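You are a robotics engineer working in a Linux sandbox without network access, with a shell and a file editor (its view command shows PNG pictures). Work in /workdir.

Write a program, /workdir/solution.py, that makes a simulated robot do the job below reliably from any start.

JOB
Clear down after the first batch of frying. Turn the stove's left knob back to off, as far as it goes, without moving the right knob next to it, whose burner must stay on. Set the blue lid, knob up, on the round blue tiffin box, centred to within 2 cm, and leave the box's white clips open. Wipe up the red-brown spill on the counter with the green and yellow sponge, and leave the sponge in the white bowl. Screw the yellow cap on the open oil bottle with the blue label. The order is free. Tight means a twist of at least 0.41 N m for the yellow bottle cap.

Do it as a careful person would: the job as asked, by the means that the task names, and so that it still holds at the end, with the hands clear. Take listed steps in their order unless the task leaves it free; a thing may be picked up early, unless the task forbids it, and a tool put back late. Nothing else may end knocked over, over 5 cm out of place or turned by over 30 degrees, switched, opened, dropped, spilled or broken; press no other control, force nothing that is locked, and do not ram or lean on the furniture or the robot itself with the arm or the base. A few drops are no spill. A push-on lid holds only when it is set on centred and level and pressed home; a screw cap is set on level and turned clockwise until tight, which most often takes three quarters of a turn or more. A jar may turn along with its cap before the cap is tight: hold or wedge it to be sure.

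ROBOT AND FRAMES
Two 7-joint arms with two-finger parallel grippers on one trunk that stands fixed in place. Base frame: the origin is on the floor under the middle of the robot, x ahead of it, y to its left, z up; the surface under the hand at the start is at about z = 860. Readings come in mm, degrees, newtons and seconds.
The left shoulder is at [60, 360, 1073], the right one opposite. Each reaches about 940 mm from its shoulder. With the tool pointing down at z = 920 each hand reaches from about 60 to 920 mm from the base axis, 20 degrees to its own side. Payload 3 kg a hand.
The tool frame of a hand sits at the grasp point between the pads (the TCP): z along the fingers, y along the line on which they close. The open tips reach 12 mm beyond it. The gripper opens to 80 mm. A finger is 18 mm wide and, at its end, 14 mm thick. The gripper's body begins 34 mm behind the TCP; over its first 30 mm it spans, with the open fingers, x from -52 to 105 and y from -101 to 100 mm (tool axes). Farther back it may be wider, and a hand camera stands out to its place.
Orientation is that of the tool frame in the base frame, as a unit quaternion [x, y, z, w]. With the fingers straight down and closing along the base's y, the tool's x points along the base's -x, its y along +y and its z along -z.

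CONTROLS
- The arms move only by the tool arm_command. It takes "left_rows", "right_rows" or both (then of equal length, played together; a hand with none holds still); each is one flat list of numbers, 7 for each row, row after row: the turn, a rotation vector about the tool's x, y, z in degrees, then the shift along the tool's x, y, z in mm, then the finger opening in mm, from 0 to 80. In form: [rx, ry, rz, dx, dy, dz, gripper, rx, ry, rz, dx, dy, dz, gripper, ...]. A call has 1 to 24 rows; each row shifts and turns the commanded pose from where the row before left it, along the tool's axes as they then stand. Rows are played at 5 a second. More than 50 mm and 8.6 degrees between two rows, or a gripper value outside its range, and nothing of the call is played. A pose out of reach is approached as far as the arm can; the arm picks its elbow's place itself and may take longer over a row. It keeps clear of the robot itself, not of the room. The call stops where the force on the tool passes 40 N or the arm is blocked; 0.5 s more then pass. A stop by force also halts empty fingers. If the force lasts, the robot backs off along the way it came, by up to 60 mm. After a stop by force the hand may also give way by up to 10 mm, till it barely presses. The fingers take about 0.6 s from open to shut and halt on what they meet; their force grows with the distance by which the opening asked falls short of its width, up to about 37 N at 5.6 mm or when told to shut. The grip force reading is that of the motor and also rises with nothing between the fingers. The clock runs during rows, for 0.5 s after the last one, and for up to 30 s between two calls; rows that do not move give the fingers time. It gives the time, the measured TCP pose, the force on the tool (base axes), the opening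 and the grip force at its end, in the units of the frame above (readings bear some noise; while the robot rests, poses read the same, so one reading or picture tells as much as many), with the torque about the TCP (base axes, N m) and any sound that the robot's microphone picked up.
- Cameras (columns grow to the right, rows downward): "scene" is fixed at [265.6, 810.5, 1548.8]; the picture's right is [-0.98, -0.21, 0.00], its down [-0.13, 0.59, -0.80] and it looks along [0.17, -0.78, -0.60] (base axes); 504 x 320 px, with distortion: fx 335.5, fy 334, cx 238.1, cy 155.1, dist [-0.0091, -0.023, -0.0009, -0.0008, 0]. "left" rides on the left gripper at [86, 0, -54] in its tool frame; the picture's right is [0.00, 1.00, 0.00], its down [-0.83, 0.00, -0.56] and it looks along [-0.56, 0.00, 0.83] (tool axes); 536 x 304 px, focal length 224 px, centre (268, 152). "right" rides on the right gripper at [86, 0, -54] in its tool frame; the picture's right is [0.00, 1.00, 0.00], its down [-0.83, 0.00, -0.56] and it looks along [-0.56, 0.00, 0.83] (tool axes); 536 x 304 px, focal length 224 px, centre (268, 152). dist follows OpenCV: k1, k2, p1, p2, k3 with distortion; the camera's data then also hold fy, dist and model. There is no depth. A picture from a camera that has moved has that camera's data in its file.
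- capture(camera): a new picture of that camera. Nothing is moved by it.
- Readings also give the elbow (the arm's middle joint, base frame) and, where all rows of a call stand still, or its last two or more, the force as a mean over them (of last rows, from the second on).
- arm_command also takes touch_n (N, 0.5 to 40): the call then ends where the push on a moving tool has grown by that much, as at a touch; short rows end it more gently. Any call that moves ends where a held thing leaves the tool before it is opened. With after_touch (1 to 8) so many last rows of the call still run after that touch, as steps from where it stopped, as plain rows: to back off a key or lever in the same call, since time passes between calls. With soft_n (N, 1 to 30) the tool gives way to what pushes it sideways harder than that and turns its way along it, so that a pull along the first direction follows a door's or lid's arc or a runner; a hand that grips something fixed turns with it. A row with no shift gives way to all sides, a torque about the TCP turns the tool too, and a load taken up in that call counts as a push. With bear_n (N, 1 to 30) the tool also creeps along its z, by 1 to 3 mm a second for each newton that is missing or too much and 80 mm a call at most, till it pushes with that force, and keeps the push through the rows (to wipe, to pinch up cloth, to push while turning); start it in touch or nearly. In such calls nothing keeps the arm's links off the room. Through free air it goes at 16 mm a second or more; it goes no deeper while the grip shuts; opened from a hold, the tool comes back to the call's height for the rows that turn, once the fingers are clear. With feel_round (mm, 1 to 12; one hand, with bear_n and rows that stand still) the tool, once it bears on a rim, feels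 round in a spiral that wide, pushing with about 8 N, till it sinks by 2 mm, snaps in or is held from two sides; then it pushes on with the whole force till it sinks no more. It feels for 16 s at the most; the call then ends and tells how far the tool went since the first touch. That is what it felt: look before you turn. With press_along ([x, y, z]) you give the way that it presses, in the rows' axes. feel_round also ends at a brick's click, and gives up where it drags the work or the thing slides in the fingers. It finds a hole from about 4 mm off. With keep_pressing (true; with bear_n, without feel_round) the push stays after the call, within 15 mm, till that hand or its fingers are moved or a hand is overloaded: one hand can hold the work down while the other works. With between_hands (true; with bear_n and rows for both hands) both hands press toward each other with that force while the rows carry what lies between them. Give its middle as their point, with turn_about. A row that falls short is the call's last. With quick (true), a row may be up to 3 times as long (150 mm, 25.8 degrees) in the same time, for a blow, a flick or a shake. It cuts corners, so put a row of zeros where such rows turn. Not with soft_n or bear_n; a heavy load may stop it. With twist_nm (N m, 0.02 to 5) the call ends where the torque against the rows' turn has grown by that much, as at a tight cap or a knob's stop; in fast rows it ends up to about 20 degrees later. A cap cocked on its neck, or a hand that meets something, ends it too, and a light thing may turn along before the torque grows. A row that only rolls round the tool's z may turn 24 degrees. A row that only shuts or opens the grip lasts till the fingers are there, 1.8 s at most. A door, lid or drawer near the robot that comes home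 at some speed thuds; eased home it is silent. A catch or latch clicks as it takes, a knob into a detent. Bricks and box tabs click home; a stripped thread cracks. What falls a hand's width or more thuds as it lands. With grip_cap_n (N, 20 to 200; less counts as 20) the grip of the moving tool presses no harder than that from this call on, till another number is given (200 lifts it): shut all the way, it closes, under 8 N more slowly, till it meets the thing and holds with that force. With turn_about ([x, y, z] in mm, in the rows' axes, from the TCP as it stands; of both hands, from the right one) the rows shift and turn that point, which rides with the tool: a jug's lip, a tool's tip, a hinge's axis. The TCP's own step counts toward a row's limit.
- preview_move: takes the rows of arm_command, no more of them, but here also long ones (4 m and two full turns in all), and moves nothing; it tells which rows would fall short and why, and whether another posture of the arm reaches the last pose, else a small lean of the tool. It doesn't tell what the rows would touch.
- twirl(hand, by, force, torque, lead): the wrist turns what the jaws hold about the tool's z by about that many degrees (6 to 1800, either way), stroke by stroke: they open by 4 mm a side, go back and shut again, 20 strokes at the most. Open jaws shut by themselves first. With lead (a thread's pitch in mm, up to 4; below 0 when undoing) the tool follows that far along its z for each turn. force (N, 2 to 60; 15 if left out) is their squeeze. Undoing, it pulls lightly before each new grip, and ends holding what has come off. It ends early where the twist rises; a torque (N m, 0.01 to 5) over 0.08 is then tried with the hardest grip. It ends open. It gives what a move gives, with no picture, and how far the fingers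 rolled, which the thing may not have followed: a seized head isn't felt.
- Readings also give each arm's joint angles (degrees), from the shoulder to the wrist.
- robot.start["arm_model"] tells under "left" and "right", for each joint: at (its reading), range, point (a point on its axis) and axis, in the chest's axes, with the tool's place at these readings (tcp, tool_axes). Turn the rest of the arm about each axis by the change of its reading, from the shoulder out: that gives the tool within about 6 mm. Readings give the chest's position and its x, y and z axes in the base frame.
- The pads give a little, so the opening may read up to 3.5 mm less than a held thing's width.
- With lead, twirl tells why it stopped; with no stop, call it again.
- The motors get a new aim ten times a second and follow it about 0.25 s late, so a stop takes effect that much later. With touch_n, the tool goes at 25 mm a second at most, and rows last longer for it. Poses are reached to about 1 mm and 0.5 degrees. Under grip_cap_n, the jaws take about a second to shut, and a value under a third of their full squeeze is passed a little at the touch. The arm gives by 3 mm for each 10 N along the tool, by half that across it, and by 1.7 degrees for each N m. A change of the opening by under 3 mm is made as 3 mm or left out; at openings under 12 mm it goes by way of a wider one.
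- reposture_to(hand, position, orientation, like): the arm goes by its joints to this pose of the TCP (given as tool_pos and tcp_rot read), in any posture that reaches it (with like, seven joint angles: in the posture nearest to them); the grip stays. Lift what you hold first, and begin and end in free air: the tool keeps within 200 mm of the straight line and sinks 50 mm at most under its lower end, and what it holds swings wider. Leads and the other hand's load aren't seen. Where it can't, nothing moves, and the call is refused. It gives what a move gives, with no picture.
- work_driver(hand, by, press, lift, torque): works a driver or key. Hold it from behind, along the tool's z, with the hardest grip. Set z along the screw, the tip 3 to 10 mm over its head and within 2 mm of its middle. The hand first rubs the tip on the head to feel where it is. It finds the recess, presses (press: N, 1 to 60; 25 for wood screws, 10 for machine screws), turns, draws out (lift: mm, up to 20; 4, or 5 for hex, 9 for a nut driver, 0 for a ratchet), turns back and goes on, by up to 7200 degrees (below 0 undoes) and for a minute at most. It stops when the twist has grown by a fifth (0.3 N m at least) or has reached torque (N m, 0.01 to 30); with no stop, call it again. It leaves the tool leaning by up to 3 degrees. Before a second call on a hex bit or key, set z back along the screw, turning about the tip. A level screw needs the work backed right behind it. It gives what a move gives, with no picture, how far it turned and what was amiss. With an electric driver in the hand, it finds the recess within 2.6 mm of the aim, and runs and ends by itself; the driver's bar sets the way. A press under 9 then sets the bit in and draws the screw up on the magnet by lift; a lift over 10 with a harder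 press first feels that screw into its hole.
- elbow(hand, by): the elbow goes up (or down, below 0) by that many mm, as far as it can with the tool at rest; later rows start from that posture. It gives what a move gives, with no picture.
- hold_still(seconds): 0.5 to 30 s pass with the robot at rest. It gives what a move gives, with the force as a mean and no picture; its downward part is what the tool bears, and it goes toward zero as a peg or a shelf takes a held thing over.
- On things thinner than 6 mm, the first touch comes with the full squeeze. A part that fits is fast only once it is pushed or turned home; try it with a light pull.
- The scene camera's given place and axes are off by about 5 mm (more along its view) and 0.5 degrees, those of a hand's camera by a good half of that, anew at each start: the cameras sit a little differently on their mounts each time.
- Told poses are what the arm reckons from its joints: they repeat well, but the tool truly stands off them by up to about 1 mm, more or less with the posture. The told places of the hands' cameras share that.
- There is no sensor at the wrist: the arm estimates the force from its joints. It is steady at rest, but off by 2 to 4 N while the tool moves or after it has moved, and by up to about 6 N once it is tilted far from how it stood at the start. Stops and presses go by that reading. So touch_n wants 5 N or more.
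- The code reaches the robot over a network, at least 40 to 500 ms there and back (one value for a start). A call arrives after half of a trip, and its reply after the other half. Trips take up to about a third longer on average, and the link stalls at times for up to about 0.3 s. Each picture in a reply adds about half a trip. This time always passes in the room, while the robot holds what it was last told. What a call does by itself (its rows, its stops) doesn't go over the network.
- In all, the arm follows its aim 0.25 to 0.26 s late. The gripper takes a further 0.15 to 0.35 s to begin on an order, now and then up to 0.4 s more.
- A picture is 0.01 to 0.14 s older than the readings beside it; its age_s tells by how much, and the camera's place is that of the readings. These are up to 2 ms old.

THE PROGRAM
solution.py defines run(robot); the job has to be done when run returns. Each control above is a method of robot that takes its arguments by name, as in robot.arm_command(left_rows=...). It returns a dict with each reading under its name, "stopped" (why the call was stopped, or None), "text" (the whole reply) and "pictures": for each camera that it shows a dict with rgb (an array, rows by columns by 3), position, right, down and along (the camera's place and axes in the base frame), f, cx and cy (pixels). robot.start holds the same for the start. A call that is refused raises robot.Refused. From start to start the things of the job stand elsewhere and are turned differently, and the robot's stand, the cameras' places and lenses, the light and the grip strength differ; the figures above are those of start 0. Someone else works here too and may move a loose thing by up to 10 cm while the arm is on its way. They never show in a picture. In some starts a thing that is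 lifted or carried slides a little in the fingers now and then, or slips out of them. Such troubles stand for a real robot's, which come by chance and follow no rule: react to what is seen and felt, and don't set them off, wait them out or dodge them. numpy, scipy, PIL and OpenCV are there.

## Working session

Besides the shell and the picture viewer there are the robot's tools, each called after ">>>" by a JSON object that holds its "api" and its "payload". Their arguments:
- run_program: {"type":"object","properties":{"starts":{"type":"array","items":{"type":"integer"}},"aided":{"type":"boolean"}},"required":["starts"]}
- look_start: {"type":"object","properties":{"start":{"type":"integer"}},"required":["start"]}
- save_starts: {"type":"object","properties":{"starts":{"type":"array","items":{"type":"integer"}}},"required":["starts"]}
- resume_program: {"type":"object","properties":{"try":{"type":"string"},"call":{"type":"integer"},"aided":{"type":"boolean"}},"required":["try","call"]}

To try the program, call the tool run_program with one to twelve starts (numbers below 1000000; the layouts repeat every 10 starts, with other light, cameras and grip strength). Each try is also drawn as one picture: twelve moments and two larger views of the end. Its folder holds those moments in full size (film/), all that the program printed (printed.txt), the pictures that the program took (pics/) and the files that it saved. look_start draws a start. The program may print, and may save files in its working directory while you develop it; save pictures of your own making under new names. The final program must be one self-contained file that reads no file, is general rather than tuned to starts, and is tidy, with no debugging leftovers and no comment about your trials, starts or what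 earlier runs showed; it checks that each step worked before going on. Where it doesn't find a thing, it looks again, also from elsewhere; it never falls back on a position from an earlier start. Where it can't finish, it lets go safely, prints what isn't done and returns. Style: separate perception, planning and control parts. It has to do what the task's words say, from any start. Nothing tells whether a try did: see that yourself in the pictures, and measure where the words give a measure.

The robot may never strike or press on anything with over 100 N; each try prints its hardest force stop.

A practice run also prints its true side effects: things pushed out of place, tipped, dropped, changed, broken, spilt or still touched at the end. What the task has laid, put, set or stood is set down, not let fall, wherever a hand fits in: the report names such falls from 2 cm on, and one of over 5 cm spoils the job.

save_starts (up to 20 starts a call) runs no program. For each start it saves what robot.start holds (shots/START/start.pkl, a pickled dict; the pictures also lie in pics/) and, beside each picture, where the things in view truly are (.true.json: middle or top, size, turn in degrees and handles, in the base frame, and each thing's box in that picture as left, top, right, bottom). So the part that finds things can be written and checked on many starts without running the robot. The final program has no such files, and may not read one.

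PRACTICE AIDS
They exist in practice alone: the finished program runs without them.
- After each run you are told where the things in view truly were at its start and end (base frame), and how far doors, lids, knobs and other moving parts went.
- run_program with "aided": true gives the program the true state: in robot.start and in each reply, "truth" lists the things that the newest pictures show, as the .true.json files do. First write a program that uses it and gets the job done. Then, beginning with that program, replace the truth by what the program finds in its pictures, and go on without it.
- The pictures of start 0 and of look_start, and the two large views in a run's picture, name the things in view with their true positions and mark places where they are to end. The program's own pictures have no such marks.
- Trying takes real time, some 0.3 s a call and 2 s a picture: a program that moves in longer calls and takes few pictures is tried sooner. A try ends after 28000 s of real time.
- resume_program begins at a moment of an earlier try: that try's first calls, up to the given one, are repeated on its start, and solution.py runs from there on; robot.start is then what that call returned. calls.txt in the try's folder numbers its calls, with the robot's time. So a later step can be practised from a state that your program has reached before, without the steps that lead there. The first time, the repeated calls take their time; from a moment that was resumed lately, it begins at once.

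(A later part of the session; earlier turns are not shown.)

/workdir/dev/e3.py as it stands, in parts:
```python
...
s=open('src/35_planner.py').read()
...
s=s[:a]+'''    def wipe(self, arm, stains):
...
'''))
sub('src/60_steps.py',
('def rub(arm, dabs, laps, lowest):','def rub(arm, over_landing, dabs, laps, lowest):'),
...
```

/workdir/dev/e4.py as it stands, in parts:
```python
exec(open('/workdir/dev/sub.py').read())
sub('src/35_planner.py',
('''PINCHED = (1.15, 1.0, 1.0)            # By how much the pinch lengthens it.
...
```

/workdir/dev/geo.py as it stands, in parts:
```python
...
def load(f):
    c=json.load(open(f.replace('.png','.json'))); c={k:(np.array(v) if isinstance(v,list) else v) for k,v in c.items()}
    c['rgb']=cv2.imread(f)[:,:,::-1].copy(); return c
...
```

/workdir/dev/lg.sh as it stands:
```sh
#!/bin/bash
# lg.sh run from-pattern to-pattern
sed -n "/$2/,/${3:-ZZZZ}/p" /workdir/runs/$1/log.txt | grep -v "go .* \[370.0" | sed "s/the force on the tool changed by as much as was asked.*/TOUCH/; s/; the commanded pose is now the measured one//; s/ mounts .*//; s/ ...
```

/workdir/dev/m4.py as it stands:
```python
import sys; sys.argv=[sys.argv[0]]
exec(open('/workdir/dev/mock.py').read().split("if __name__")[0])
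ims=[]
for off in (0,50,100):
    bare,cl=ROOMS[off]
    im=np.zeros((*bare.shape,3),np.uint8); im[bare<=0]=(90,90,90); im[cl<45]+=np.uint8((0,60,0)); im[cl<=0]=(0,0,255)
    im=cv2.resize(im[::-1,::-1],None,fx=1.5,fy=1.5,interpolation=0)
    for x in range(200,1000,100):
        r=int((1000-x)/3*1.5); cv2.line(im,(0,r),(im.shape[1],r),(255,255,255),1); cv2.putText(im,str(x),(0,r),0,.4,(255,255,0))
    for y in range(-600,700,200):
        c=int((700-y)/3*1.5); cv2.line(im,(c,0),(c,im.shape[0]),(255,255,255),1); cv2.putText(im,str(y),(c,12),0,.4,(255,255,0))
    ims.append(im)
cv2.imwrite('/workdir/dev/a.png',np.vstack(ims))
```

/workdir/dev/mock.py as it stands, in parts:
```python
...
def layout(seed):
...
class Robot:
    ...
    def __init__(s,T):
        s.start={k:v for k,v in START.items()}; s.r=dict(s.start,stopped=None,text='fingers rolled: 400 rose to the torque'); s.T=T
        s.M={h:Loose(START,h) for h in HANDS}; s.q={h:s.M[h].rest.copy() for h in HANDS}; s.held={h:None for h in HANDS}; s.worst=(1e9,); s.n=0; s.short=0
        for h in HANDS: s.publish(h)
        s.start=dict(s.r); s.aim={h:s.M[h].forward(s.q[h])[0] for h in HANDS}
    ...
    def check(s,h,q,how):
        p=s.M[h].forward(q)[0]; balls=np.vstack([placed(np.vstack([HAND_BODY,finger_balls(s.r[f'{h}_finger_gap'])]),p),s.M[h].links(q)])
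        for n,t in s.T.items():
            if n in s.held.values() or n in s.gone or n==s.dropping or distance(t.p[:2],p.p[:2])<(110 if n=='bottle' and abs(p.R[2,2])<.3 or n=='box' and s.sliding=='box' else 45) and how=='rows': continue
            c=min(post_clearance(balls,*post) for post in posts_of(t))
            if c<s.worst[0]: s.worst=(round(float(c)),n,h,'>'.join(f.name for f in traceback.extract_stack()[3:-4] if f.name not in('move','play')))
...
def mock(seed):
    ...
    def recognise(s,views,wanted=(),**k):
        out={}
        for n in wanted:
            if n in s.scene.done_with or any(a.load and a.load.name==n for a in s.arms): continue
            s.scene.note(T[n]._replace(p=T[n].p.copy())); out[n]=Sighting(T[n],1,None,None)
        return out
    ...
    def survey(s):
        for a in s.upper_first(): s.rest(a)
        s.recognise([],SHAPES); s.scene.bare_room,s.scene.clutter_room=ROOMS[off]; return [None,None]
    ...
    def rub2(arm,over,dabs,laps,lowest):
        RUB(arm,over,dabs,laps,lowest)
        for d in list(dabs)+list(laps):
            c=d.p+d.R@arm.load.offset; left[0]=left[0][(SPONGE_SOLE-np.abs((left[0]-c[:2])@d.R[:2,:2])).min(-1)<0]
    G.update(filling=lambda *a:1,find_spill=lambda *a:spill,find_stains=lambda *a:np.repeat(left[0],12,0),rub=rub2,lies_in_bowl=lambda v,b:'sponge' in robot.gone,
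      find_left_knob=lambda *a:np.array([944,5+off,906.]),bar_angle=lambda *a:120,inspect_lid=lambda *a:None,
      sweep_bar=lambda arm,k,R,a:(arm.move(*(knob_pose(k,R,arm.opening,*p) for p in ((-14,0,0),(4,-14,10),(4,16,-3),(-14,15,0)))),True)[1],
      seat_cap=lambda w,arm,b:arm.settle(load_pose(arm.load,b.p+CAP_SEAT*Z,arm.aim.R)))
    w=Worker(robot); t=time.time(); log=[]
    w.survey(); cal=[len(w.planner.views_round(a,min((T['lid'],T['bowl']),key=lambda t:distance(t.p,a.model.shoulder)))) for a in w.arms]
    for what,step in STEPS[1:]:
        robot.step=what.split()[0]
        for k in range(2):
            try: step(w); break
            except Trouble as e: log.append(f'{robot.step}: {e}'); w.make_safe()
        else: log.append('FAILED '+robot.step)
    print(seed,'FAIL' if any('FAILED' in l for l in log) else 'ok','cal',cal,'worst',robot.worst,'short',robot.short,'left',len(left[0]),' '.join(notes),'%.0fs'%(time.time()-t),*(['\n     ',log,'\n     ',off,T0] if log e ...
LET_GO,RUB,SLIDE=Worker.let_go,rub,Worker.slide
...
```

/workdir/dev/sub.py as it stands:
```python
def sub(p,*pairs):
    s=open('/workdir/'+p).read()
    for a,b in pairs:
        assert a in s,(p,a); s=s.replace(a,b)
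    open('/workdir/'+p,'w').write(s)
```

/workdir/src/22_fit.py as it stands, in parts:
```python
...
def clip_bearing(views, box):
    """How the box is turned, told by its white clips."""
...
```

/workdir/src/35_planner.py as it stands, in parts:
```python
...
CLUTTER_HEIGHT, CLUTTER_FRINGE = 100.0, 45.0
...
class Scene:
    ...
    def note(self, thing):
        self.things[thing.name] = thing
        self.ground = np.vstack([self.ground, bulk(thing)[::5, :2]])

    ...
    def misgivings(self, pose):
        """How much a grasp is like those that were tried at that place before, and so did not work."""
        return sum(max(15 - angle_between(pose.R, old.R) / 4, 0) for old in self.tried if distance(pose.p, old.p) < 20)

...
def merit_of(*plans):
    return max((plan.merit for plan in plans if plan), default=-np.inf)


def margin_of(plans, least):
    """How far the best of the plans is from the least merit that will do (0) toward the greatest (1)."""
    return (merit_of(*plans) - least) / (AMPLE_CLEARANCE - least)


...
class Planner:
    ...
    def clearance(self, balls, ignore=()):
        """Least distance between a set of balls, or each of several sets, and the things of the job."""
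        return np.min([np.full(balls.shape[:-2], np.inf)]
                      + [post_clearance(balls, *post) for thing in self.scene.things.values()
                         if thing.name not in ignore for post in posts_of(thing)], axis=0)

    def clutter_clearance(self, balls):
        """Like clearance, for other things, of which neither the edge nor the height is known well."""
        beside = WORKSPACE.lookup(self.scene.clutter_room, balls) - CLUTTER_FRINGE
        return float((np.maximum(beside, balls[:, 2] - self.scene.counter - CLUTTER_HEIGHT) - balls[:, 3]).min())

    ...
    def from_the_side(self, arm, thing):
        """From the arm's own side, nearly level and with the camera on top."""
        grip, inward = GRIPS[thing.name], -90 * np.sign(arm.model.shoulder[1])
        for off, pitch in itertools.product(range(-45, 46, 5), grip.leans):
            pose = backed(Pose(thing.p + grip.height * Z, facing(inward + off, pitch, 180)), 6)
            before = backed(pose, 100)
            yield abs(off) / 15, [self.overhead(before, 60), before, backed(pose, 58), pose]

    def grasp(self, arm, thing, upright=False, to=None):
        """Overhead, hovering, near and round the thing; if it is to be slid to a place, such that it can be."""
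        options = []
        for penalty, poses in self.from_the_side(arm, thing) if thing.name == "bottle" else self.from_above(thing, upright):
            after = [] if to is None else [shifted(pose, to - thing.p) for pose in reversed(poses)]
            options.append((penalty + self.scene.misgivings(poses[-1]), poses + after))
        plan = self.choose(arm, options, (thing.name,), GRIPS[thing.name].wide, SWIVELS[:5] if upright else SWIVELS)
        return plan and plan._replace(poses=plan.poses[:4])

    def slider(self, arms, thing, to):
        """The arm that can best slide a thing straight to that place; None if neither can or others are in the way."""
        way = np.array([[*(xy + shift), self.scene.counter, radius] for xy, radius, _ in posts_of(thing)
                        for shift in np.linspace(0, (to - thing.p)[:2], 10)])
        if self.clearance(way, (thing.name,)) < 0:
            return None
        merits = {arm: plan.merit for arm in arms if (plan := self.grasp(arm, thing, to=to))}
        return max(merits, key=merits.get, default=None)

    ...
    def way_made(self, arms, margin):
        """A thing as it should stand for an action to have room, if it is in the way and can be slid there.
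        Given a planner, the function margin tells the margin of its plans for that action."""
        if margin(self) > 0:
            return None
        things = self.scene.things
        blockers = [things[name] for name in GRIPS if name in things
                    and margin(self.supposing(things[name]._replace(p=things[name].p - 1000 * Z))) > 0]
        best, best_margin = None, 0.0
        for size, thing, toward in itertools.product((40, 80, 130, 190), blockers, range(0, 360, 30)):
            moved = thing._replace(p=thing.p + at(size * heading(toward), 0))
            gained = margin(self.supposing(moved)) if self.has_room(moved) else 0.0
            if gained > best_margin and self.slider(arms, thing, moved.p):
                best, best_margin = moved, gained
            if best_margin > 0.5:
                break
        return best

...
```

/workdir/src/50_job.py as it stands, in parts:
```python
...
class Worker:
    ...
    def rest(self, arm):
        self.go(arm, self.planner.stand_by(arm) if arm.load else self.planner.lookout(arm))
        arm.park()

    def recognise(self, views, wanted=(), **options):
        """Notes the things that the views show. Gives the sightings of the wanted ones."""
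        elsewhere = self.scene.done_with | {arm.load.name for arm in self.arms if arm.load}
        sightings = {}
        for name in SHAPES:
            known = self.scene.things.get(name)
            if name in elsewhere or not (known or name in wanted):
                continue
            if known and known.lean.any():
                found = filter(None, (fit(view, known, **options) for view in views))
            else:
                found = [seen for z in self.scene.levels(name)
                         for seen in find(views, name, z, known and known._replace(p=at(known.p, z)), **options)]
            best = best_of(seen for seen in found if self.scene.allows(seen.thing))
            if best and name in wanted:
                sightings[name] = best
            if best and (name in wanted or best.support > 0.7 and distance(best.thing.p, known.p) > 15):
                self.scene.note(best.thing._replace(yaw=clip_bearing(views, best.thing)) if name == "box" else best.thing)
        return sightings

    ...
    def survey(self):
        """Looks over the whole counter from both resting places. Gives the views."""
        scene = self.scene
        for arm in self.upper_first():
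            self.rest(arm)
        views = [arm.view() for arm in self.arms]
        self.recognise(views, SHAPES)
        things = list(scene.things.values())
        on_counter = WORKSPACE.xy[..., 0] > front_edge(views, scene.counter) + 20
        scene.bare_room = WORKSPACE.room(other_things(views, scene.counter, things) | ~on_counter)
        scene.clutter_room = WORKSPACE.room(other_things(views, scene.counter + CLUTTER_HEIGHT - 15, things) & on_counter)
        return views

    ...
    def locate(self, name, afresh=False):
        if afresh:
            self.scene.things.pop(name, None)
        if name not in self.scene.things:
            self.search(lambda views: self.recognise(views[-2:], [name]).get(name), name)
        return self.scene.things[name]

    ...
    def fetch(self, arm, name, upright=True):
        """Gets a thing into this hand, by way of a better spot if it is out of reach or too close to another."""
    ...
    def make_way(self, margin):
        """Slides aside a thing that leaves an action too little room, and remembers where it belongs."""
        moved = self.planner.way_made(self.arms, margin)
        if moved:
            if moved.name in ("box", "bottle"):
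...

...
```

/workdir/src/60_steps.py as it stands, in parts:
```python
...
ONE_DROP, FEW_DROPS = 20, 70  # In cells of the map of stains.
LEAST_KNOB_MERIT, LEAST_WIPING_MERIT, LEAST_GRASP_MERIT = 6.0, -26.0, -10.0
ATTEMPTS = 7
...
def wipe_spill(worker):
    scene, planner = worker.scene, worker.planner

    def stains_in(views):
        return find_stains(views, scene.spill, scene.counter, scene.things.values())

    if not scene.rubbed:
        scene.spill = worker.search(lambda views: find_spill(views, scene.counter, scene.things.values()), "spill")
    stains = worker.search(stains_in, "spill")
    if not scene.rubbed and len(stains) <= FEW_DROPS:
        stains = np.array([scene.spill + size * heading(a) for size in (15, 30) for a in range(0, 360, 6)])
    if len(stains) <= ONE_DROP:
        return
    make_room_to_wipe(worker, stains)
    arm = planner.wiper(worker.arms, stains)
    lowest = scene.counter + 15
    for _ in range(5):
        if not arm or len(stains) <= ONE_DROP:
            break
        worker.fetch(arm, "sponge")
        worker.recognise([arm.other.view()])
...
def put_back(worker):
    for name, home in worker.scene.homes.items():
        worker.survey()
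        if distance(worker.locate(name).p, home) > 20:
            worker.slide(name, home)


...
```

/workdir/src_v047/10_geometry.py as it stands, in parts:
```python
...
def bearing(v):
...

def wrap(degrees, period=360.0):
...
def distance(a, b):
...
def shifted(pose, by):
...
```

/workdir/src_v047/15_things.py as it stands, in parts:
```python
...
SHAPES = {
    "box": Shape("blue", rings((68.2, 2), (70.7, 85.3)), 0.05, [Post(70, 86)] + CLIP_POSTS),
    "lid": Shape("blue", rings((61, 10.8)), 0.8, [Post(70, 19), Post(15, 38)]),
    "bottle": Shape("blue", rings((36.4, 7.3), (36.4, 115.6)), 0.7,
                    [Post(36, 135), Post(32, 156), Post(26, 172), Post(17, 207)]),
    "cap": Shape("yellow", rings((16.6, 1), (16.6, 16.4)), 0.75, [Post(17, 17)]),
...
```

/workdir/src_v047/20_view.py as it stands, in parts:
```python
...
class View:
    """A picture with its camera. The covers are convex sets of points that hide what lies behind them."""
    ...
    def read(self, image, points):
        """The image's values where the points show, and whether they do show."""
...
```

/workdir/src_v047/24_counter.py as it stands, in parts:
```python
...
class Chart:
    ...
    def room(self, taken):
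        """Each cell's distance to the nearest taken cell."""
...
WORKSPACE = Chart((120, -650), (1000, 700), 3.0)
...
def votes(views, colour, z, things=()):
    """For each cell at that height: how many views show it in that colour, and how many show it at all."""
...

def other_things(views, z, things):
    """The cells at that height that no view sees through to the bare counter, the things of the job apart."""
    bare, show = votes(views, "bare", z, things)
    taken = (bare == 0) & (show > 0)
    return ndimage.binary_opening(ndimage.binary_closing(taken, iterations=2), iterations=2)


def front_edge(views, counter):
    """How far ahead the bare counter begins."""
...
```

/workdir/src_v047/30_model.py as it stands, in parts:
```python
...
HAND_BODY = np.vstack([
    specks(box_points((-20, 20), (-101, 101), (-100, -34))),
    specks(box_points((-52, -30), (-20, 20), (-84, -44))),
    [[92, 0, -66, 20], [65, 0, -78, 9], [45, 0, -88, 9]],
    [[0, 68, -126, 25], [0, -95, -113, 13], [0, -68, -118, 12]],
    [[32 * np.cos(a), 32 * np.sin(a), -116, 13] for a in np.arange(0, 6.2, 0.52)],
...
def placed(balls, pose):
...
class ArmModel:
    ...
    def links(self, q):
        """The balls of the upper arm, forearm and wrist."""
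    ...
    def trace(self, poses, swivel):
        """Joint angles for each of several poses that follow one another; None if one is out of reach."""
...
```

View /workdir/dev/a.png

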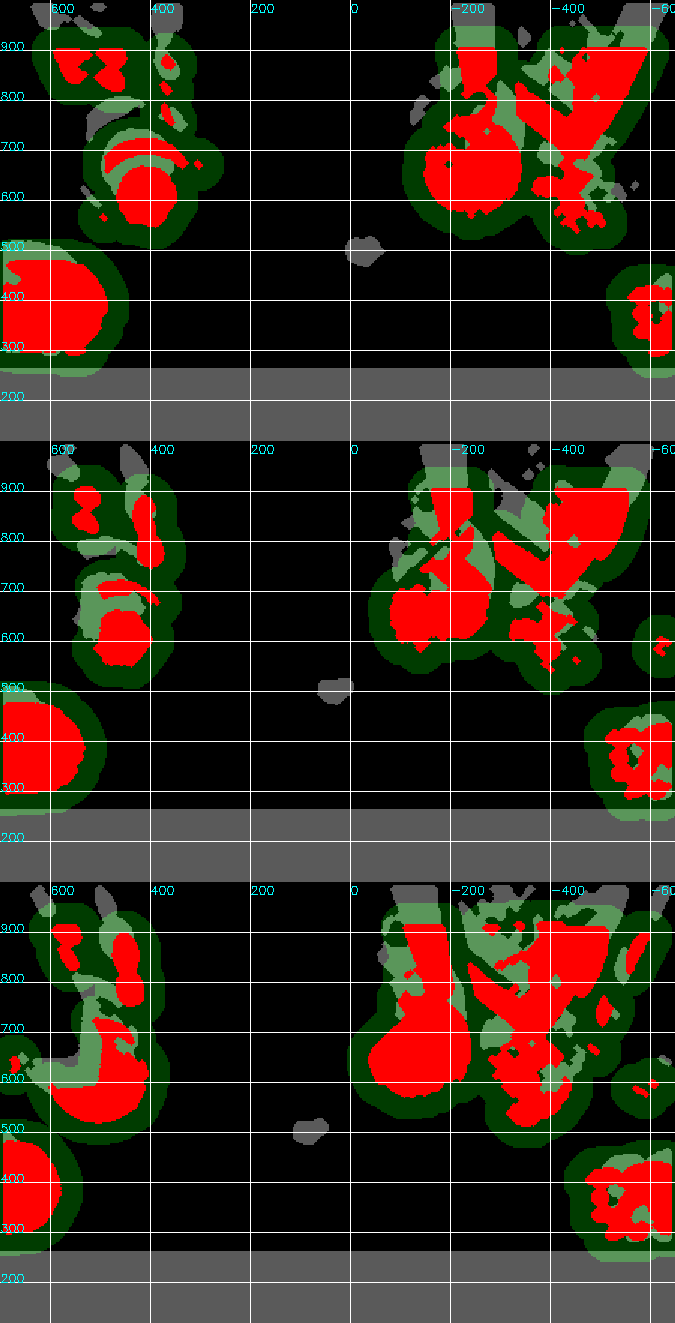

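```bash
cd /workdir && python - <<'E'
exec(open('/workdir/dev/sub.py').read())
sub('dev/mock.py',
("        for n,t in s.T.items():\n            if n in s.held.values()", "        cc=s.planner.clutter_clearance(balls) if hasattr(s,'planner') else 99; key=s.step+':'+h[0]; s.cc[key]=min(s.cc.get(key,99),round(cc))\n        for n,t in s.T.items():\n            if n in s.held.values()"),
("s.n=0; s.short=0","s.n=0; s.short=0; s.cc={}"),
("w=Worker(robot); t=time.time()","w=Worker(robot); robot.planner=w.planner; t=time.time()"),
("'short',robot.short,","'cc',{k:v for k,v in robot.cc.items() if v<10},'short',robot.short,"))
E
export OMP_NUM_THREADS=1; (timeout 550 python dev/mock.py -10 -5 > dev/o1.txt &  timeout 550 python dev/mock.py -5 0 > dev/o2.txt; wait); cat dev/o1.txt dev/o2.txt | cut -c1-260
```

```text
-10 ok cal [7, 7] worst (6, 'bottle', 'left', 'fetch>pick>take_hold>grip>stay') cc {} short 0 left 0 l:sponge r:sponge l:cap l:lid 40s
-9 ok cal [8, 8] worst (25, 'bottle', 'right', 'fetch>pick>take_hold>grip>stay') cc {} short 0 left 0 l:sponge r:sponge l:lid 25s
-8 ok cal [7, 7] worst (10, 'bottle', 'right', 'rest>go') cc {'leave:r': -15} short 0 left 0 l:sponge l:sponge r:sponge l:lid 34s
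-7 ok cal [7, 7] worst (21, 'bottle', 'left', 'fetch>pick>take_hold>grip>stay') cc {} short 0 left 0 r:sponge l:cap l:lid 61s
-6 ok cal [7, 7] worst (7, 'box', 'left', 'rub2>rub>press') cc {'leave:l': 9, 'leave:r': 9, 'screw:l': 0} short 0 left 0 l:sponge r:sponge l:lid 33s
-5 ok cal [7, 7] worst (25, 'bottle', 'right', 'fetch>pick>take_hold>grip>stay') cc {} short 0 left 0 r:sponge l:cap l:lid 63s
-4 ok cal [7, 7] worst (7, 'box', 'left', 'rub2>rub>press') cc {} short 0 left 0 l:sponge r:sponge l:lid 32s
-3 ok cal [7, 7] worst (14, 'bottle', 'right', 'fetch>pick>take_hold>grip>stay') cc {'leave:r': 6} short 0 left 0 r:sponge l:lid 24s
-2 ok cal [8, 7] worst (9, 'box', 'left', '<lambda>') cc {'leave:r': -10} short 0 left 0 l:sponge r:sponge l:lid 25s
-1 ok cal [8, 7] worst (12, 'lid', 'right', 'fetch>pick>take_hold>touch') cc {'leave:r': 5} short 0 left 0 r:sponge l:cap l:lid 55s
```

```bash
cd /workdir && cat > dev/m5.py <<'E'
import sys; __name__='x'; exec(open('/workdir/dev/mock.py').read())
off,T,spill=layout(-10); T['bottle']=T['bottle']._replace(p=np.array([486.,-118,860]))
robot=Robot(T); robot.gone=set(); robot.step=''; robot.dropping=robot.sliding=None; w=Worker(robot); P=w.planner
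for t in T.values(): w.scene.note(t)
w.scene.bare_room,w.scene.clutter_room=ROOMS[off]
for a in w.arms: w.rest(a)
for a in w.arms:
  for to in (None,np.array([406.,-118,860])):
    p=P.grasp(a,T['bottle'],to=to)
    if not p: print(a.hand,None); continue
    print(a.hand,round(p.merit),round(wrap(bearing(p.poses[-1].R[:,1])-90)),[(round(P.clutter_clearance(placed(HAND_BODY,x))),round(P.clutter_clearance(a.model.links(q)))) for x,q in zip(p.poses,p.joints)])
  for pen,poses in P.from_the_side(a,T['bottle']):
    j=a.model.trace(poses,0)
    print('  ',round(wrap(bearing(poses[-1].R[:,1])-90)),j is not None, round(min(P.clutter_clearance(placed(HAND_BODY,x)) for x in poses)), round(min(P.clearance(placed(HAND_BODY,x),('bottle',)) for x in poses)), j and (round(min(P.clutter_clearance(a.model.links(q)) for q in j)), round(min(P.clearance(a.model.links(q)) for q in j))))
E
python dev/m5.py
```

```text
left 28 95 [(188, 137), (80, 91), (105, 125), (51, 146)]
left 28 95 [(188, 137), (80, 91), (105, 125), (51, 146)]
   45 True -13 25 (47, 36)
   50 True -13 14 (39, 29)
   55 True -13 1 (39, 29)
   60 True -9 -2 (45, 30)
   65 True -1 -3 (51, 30)
   70 True 7 -3 (60, 31)
   75 True 15 -2 (72, 35)
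   80 True 24 2 (82, 44)
   85 True 32 16 (89, 58)
   90 True 41 25 (88, 67)
   95 True 51 36 (91, 79)
   100 True 60 53 (103, 94)
   105 True 70 59 (114, 98)
   110 True 79 49 (128, 93)
   115 False 88 40 None
   120 False 96 34 None
   125 False 103 33 None
   130 False 109 32 None
   135 False 113 33 None
right 18 -85 [(177, 175), (-21, 21), (-20, 17), (-21, 12)]
right 12 -65 [(177, 177), (-36, 6), (-37, 4), (-31, 5)]
   -135 False -2 27 None
   -130 False -6 16 None
   -125 False -11 10 None
   -120 True -13 9 (98, 50)
   -115 True -13 8 (85, 48)
   -110 True -13 8 (67, 47)
   -105 True -13 8 (54, 46)
   -100 True -13 9 (32, 46)
   -95 True -14 11 (22, 43)
   -90 True -19 17 (18, 41)
   -85 True -21 30 (12, 39)
   -80 True -29 31 (12, 37)
   -75 True -29 32 (7, 36)
   -70 True -33 35 (6, 34)
   -65 True -37 44 (4, 35)
   -60 True -37 56 (0, 40)
   -55 True -38 68 (-1, 49)
   -50 True -38 80 (-1, 61)
   -45 True -38 90 (-1, 76)
```

```bash
cd /workdir && cat src/*.py > /tmp/now.py; diff /tmp/now.py runs/048_start300/solution.py | head -60; W=210 dev/lg.sh 048_start300 "go right merit 12" "ZZZ" | head -40
```

```text
1842a1843,1960
> 
> 
> # ---- development hook ----
> import pickle, os, time as _time, traceback
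> _run, _log, _shots, _truth = run, open('log.txt', 'w'), [], {}
> _NAMES = {'lid': 'tiffin lid', 'box': 'blue tiffin box', 'bottle': 'blue oil bottle', 'cap': 'yellow bottle cap', 'sponge': 'sponge', 'bowl': 'cereal bowl'}
> _n = [0]
> def _l(*a): print(*a, file=_log, flush=True)
> def _r(v, k=1): return np.round(np.array(v, float), k).tolist()
> def _see(reply):
>     for t in reply.get('truth') or []: _truth[t['name']] = t
> _call = Link.call
> def _call2(self, control, **a):
>     _n[0] += 1
>     r = _call(self, control, **a); _see(r)
>     h = a.get('hand') or ('left' if 'left_rows' in a else 'right')
>     opts = {k: v for k, v in a.items() if k not in ('left_rows', 'right_rows', 'hand', 'position', 'orientation', 'like')}
>     extra = ';'.join(l[:150] for l in r['text'].split('\n') if not l.startswith(('left_', 'right_', 'chest', 't:', 'left joints', 'right joints')))
>     _l(f"{_n[0]} t{r['t']:.0f} {control[:5]} {h[0]} n{len(a.get(h + '_rows', [])) // 7}", opts or '', _r(r[h + '_tool_pos']), 'gap', r[h + '_finger_gap'], r[h + '_finger_force'], 'F', _r(r[h + '_wrist_force'], 0), 'q', [int(v) for v in r[h + '_joint angles']], extra)
>     return r
> Link.call = _call2
> def _picture(self, camera):
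>     _n[0] += 1
>     r = self.robot.capture(camera=camera); _see(r)
>     _shots.append(dict(n=_n[0], cam=camera, pic=r['pictures'][camera], truth=r.get('truth'), state={k: v for k, v in self.readings.items() if k not in ('pictures', 'text', 'truth', 'arm_model')}))
>     _l(_n[0], 'shot', len(_shots) - 1, camera)
>     return r['pictures'][camera]
> Link.picture = _picture
> _view = Arm.view
> def _view2(self, *a, **k):
>     v = _view(self, *a, **k); _shots[-1].update(mount=self.mount.copy(), load=self.load and tuple(self.load), open=v.open > 0.5); return v
> Arm.view = _view2
> def _err(thing):
>     t = _truth.get(_NAMES[thing.name])
>     if not t or 'centre' not in t: return ''
>     c = np.array(t['centre'], float); c[2] = c[2] - 16 if thing.name == 'sponge' else t['foot_top_z'][0]
>     return f'err {_r(thing.p - c)}'
> _note = Scene.note
> def _note2(self, thing):
>     _l('   note', thing.name, _r(thing.p), round(thing.yaw), _r(thing.lean, 0) if thing.lean.any() else '', _err(thing)); _note(self, thing)
> Scene.note = _note2
> def _wrap(name, show):
>     f = globals()[name]
>     def g(*a, **k):
>         r = f(*a, **k); _l('   ' + name, show(r)); return r
>     globals()[name] = g
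> _wrap('calibrate', lambda r: r and (_r(r[0], 2), _r(r[1:], 2)))
> _wrap('match_panel', lambda r: (round(float(r[0]), 2), r[1]))
> _wrap('bar_angle', str)
> _wrap('find_leaning_lid', lambda r: r and (_r(r.p), _r(r.lean), _truth.get('tiffin lid', {}).get('centre')))
> _wrap('find_spill', str)
> _wrap('find_stains', lambda r: r if r is None else (len(r), _r(r.mean(0)) if len(r) else ''))
> _wrap('lies_in_bowl', str)
> _check = Worker.check_load
> def _check2(self, arm):
>     old = arm.load.offset; r = _check(self, arm); p = arm.pose
>     _l('   check_load', r, _r(old), '->', _r(arm.load.offset), _err(Thing(arm.load.name, p.p + p.R @ arm.load.offset, 0))); return r
> Worker.check_load = _check2
> _go = Worker.go
   go right merit 12 [488.3,-124.1,964] yaw -65 tilt 85 [-7,7,0,112,67,115,53]
98 t165 repos r n0  [530.6,-214.1,1184.7] gap 39.7 0.0 F [-2,-0,4] q [-4,7,-3,112,67,115,53] 
99 shot 37 right
   note bottle [483.5,-118.8,860.5] 0  err [-2.5,-1.8,0.5]
100 t169 r n9  [527.6,-213.6,973] gap 79.5 0.0 F [-0,1,6] q [-6,26,0,116,61,103,32] 
101 t170 r n1  [528.5,-215,973.3] gap 79.5 0.1 F [-1,0,5] q [-6,26,0,116,61,104,32] 
102 shot 38 right
   note bottle [483.2,-117.2,860.5] 0  err [-2.8,-0.2,0.5]
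103 t171 r n2  [510.6,-175.4,969.6] gap 79.5 0.1 F [1,-1,4] q [-4,24,2,120,64,100,32] 
104 shot 39 right
   note bottle [483.6,-117.2,860.5] 0  err [-2.4,-0.2,0.5]
105 t174 r n2  [499.6,-152,967.6] gap 79.5 0.0 F [-1,-1,5] q [-2,22,3,123,66,97,31] 
106 t175 r n1  [499.7,-151.4,966.7] gap 79.5 0.1 F [-1,-0,6] q [-2,23,3,123,66,97,31] 
107 t177 r n8 {'touch_n': 10} [486.4,-122.2,963.5] gap 79.5 0.0 F [0,-1,4] q [0,21,5,125,68,94,31] 
108 t179 r n1 {'grip_cap_n': 200.0} [487,-122,964.1] gap 59.0 40.6 F [0,-0,4] q [0,21,5,125,69,94,31] 
109 t180 r n3  [487,-122.3,968.5] gap 59.0 39.3 F [-0,0,-3] q [0,21,5,125,69,95,31] 
110 t184 r n16 {'touch_n': 15} [409.4,-122.8,970.4] gap 59.0 40.4 F [2,-2,-0] q [0,11,6,139,69,93,26] 
111 t185 r n4  [409.6,-122.8,963.9] gap 59.0 40.5 F [0,1,1] q [0,12,6,139,69,93,26] 
112 t187 r n1 {'grip_cap_n': 200.0} [409.6,-122.8,964] gap 70.1 0.1 F [1,1,5] q [0,12,6,139,69,93,26] 
113 t188 r n1 {'grip_cap_n': 200.0} [409.6,-123.8,964] gap 80.0 0.1 F [0,1,4] q [0,12,6,139,69,93,26] 
   note bottle [406,-118.3,860.5] 0  err [-2,0.7,0.5]
114 t190 r n7  [451.7,-215.2,973] gap 80.0 0.1 F [-0,0,5] q [-7,16,0,131,59,101,27] 
115 t192 r n4  [451.7,-215.4,1125.7] gap 80.0 0.1 F [0,-1,2] q [-8,0,0,130,63,111,43] 
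116 t194 repos r n0  [369.9,-310.3,1291.2] gap 80.0 0.0 F [-0,1,-1] q [7,-32,0,115,1,108,8] 
117 shot 40 left
118 shot 41 right
   note box [625.7,216.6,860.5] 190  err [0.7,-1.4,0.5]
   note lid [326.1,306.7,860.5] 0  err [1.1,-1.3,0.5]
   note bottle [408.3,-120.1,860.5] 0  err [0.3,-1.1,0.5]
   note cap [319.7,-131.7,860.5] 0  err [-0.3,-1.7,0.5]
   note sponge [318.3,5.4,860.5] 14  err [-0.7,-1.6,0.5]
   note bowl [383.5,-388.4,860.5] 0  err [-1.5,-0.4,0.5]
119 t197 r n1 {'grip_cap_n': 200.0} [370.1,-310.1,1290.9] gap 80.0 0.1 F [-0,1,-1] q [7,-32,0,115,1,108,8] 
120 t198 l n1 {'grip_cap_n': 200.0} [369.9,309.6,1290.8] gap 59.8 0.1 F [-1,0,-0] q [7,-32,0,115,1,108,8] 
```

```bash
cd /workdir && cat > dev/m6.py <<'E'
import sys; __name__='x'; exec(open('/workdir/dev/mock.py').read())
S=pickle.load(open('runs/048_start300/shots.pkl','rb'))[35:37]
V=[View(sh['pic'],sh['mount']) for sh in S]
for v,sh in zip(V,S): v.open=sh['open'].astype(np.float32)
off,T,spill=layout(-10)
robot=Robot(T); robot.gone=set(); robot.step=''; robot.dropping=robot.sliding=None; w=Worker(robot); P=w.planner; sc=w.scene; sc.counter=860.5
for a in w.arms: w.rest(a)
w.recognise(V,SHAPES); things=list(sc.things.values()); print(things)
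on=WORKSPACE.xy[...,0]>front_edge(V,860.)+20
sc.bare_room,sc.clutter_room=WORKSPACE.room(other_things(V,860.,things)|~on),WORKSPACE.room(other_things(V,945.,things)&on)
for a in w.arms:
  for to in (None,np.array([406.,-118,860.5])):
    p=P.grasp(a,sc.things['bottle'],to=to)
    if not p: print(a.hand,None); continue
    print(a.hand,round(p.merit),round(wrap(bearing(p.poses[-1].R[:,1])-90)),[(round(P.clutter_clearance(placed(HAND_BODY,x))),round(P.clutter_clearance(a.model.links(q)))) for x,q in zip(p.poses,p.joints)])
bare,cl=sc.bare_room,sc.clutter_room
im=np.zeros((*bare.shape,3),np.uint8); im[bare<=0]=(90,90,90); im[cl<45]+=np.uint8((0,60,0)); im[cl<=0]=(0,0,255)
im=cv2.resize(im[::-1,::-1],None,fx=2,fy=2,interpolation=0)
cv2.imwrite('dev/a.png',np.vstack([im,cv2.resize(np.hstack([v.rgb[...,::-1] for v in V]),(im.shape[1],255))]))
E
python dev/m6.py
```

```text
[Thing(name='box', p=array([625.47761152, 216.11477445, 860.5       ]), yaw=190.0, lean=array([0., 0.])), Thing(name='lid', p=array([325.93559221, 307.34819793, 860.5       ]), yaw=np.float64(0.0), lean=array([0., 0.])), Thing(name='bottle', p=array([ 485.73907242, -118.66708189,  860.5       ]), yaw=np.float64(0.0), lean=array([0., 0.])), Thing(name='cap', p=array([ 319.54933629, -131.14871114,  860.5       ]), yaw=np.float64(0.0), lean=array([0., 0.])), Thing(name='sponge', p=array([318.2732954 ,   5.84374171, 860.5       ]), yaw=np.float64(13.69750433379056), lean=array([0., 0.])), Thing(name='bowl', p=array([ 383.29675073, -388.64211625,  860.5       ]), yaw=np.float64(0.0), lean=array([0., 0.]))]
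left 14 45 [(177, 141), (-4, 43), (-8, 53), (-13, 62)]
left 11 95 [(177, 137), (8, 41), (-16, 66), (-44, 34)]
right 16 -85 [(177, 175), (-21, 14), (-22, 17), (-29, 12)]
right 12 -65 [(177, 177), (-36, 6), (-38, 4), (-31, 1)]
```

View /workdir/dev/a.png

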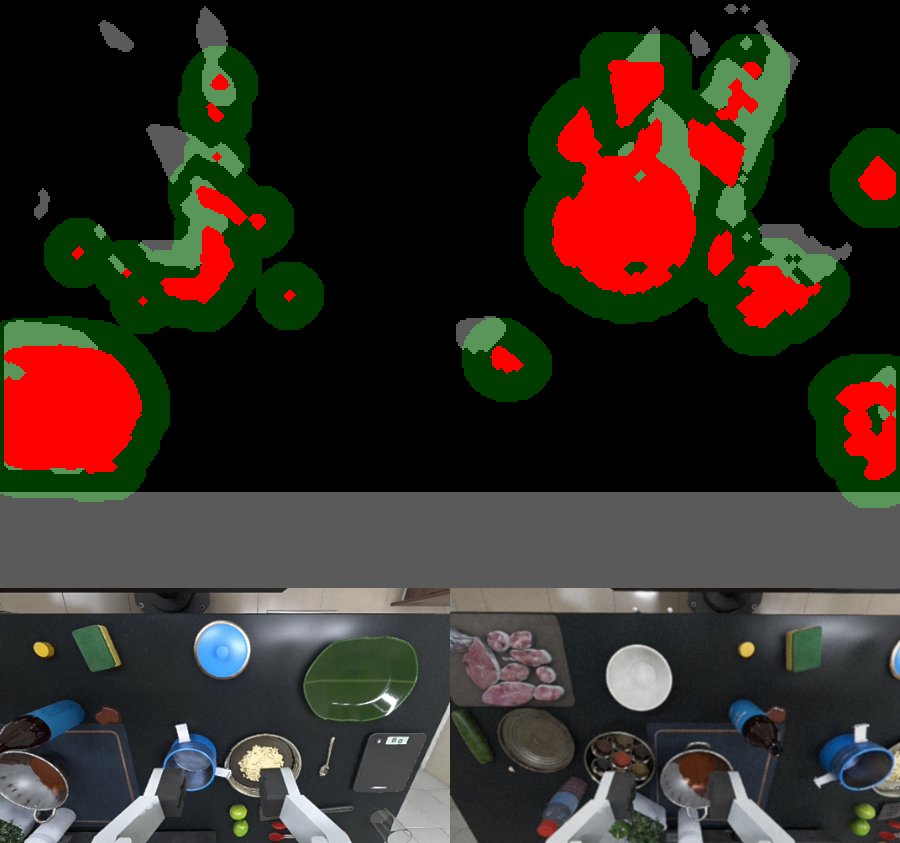

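```bash
cd /workdir && python - <<'E'
exec(open('/workdir/dev/sub.py').read())
sub('src/24_counter.py',
('''def other_things(views, z, things):
    """The cells at that height that no view sees through to the bare counter, the things of the job apart."""
    bare, show = votes(views, "bare", z, things)
    taken = (bare == 0) & (show > 0)
    return ndimage.binary_opening(ndimage.binary_closing(taken, iterations=2), iterations=2)
''','''def other_things(views, z, things, least_area=0.0):
    """The cells at that height that no view sees through to the bare counter, the things of the job apart."""
    bare, show = votes(views, "bare", z, things)
    taken = ndimage.binary_opening(ndimage.binary_closing((bare == 0) & (show > 0), iterations=2), iterations=2)
    labels = ndimage.label(taken)[0]
    return taken & (np.bincount(labels.ravel())[labels] * WORKSPACE.cell ** 2 > least_area)
'''))
sub('src/50_job.py',
('''        scene.clutter_room = WORKSPACE.room(other_things(views, scene.counter + CLUTTER_HEIGHT - 15, things) & on_counter)
''','''        tall = other_things(views, scene.counter + CLUTTER_HEIGHT - 15, things, least_area=1500)
        scene.clutter_room = WORKSPACE.room(tall & on_counter)
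'''),
('''            if best and name in wanted:
                sightings[name] = best
            if best and (name in wanted or best.support > 0.7 and distance(best.thing.p, known.p) > 15):
                self.scene.note(best.thing._replace(yaw=clip_bearing(views, best.thing)) if name == "box" else best.thing)
''','''            if not best:
                continue
            thing, moved = best.thing, not known or distance(best.thing.p, known.p) > 15
            if name in wanted:
                sightings[name] = best
            elif not moved or best.support <= 0.7:
                continue
            if name == "box":
                thing = thing._replace(yaw=clip_bearing(views, thing) if moved or len(views) > 1 else known.yaw)
            self.scene.note(thing)
'''))
sub('src/35_planner.py',
('''            after = [] if to is None else [shifted(pose, to - thing.p) for pose in reversed(poses)]
            options.append((penalty + self.scene.misgivings(poses[-1]), poses + after))
''','''            penalty += self.scene.misgivings(poses[-1])
            poses += [] if to is None else [shifted(pose, to - thing.p) for pose in reversed(poses)]
            if thing.name == "bottle":  # A level hand comes down low, and far from what it grasps.
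                penalty -= min(0, *(self.clutter_clearance(placed(HAND_BODY, pose)) for pose in poses))
            options.append((penalty, poses))
'''),
('''    def slider(self, arms, thing, to):
        """The arm that can best slide a thing straight to that place; None if neither can or others are in the way."""
''','''    def slider(self, arms, thing, to, least_merit=-np.inf):
        """The arm that can best slide a thing straight to that place; None if neither can or others are in the way."""
'''),
('''        merits = {arm: plan.merit for arm in arms if (plan := self.grasp(arm, thing, to=to))}
''','''        merits = {arm: merit for arm in arms if (merit := merit_of(self.grasp(arm, thing, to=to))) > least_merit}
'''),
("self.slider(arms, thing, moved.p):","self.slider(arms, thing, moved.p, least_merit=0):"))
sub('src/60_steps.py',
('''    scene, planner = worker.scene, worker.planner
    worker.survey()
    holder, arm = worker.arms
    if planner.grasp(holder, worker.locate("bottle")) is None:
        holder, arm = arm, holder
    worker.fetch(arm, "cap")
''','''    scene, planner = worker.scene, worker.planner

    def holds(planner):
        return [planner.grasp(arm, planner.scene.things["bottle"]) for arm in worker.arms]

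    worker.survey()
    worker.locate("bottle")
    worker.make_way(lambda planner: margin_of(holds(planner), LEAST_HOLD_MERIT))
    by_left, by_right = map(merit_of, holds(planner))
    holder, arm = worker.arms if by_left >= min(by_right, LEAST_HOLD_MERIT) else worker.arms[::-1]
    worker.fetch(arm, "cap")
'''),
("LEAST_KNOB_MERIT, LEAST_WIPING_MERIT, LEAST_GRASP_MERIT = 6.0, -26.0, -10.0","LEAST_KNOB_MERIT, LEAST_WIPING_MERIT, LEAST_GRASP_MERIT, LEAST_HOLD_MERIT = 6.0, -26.0, -10.0, 0.0"),
("for name, home in worker.scene.homes.items():","for name, home in reversed(worker.scene.homes.items()):"))
sub('dev/mock.py',("other_things(V,945.,things)&on","other_things(V,945.,things,1500)&on"))
sub('dev/m6.py',("other_things(V,945.,things)&on","other_things(V,945.,things,1500)&on"))
E
rm dev/rooms.pk; python dev/m4.py; cp dev/a.png dev/b.png; python dev/m6.py; python --version
```

```text
[Thing(name='box', p=array([625.47761152, 216.11477445, 860.5       ]), yaw=190.0, lean=array([0., 0.])), Thing(name='lid', p=array([325.93559221, 307.34819793, 860.5       ]), yaw=np.float64(0.0), lean=array([0., 0.])), Thing(name='bottle', p=array([ 485.73907242, -118.66708189,  860.5       ]), yaw=np.float64(0.0), lean=array([0., 0.])), Thing(name='cap', p=array([ 319.54933629, -131.14871114,  860.5       ]), yaw=np.float64(0.0), lean=array([0., 0.])), Thing(name='sponge', p=array([318.2732954 ,   5.84374171, 860.5       ]), yaw=np.float64(13.69750433379056), lean=array([0., 0.])), Thing(name='bowl', p=array([ 383.29675073, -388.64211625,  860.5       ]), yaw=np.float64(0.0), lean=array([0., 0.]))]
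left 28 95 [(177, 137), (85, 96), (83, 130), (29, 144)]
left 28 95 [(177, 137), (85, 96), (83, 130), (29, 144)]
right -12 -90 [(177, 173), (-21, 21), (-20, 18), (-21, 13)]
right -26 -65 [(177, 177), (-36, 6), (-38, 4), (-31, 1)]
Python 3.13.15
```

View /workdir/dev/b.png

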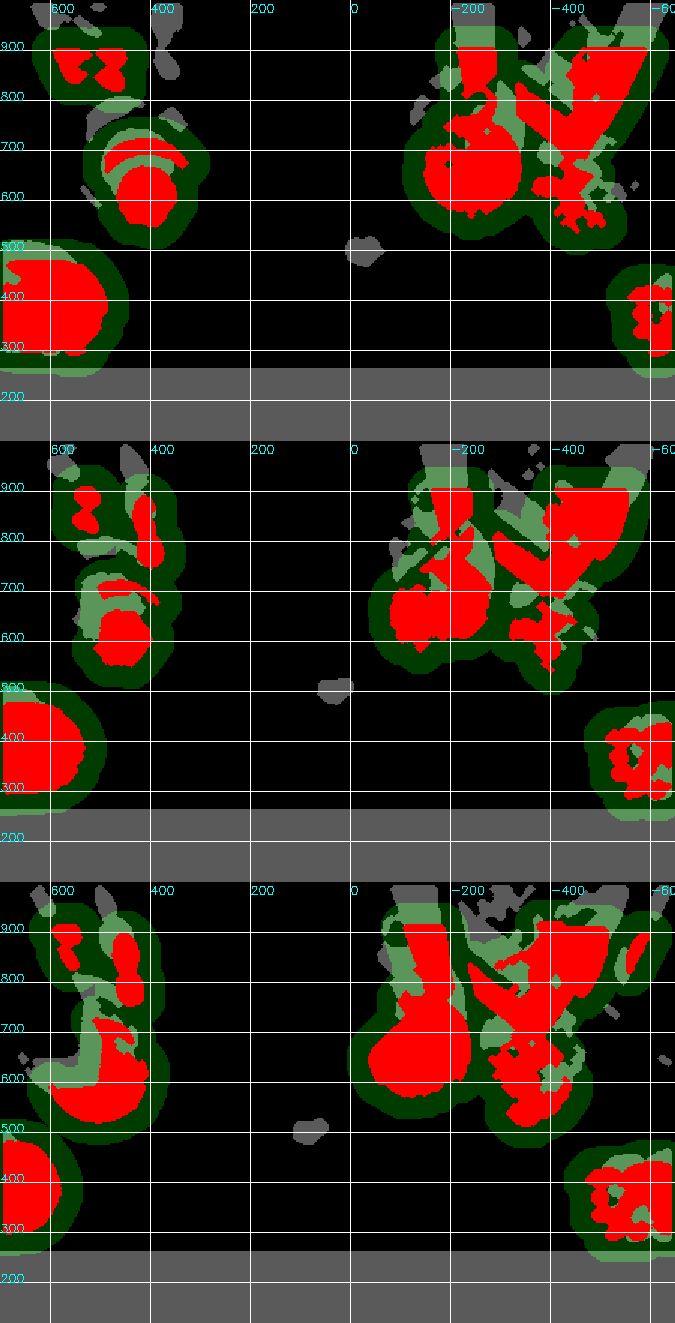

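```bash
cd /workdir && export OMP_NUM_THREADS=1; (V=1 python dev/mock.py -10 0 > dev/o1.txt 2>&1; V=1 python dev/mock.py 1000 1030 >> dev/o1.txt 2>&1 ) & (V=1 python dev/mock.py - 54 85 > dev/o2.txt 2>&1;  V=1 python dev/mock.py 100 130 >> dev/o2.txt 2>&1) ; wait; cat dev/o1.txt dev/o2.txt | cut -c1-260
```

```text
Still running in the background as job /tmp/bash_jobs.1000/1597e07ac842 (pid 10687).
```

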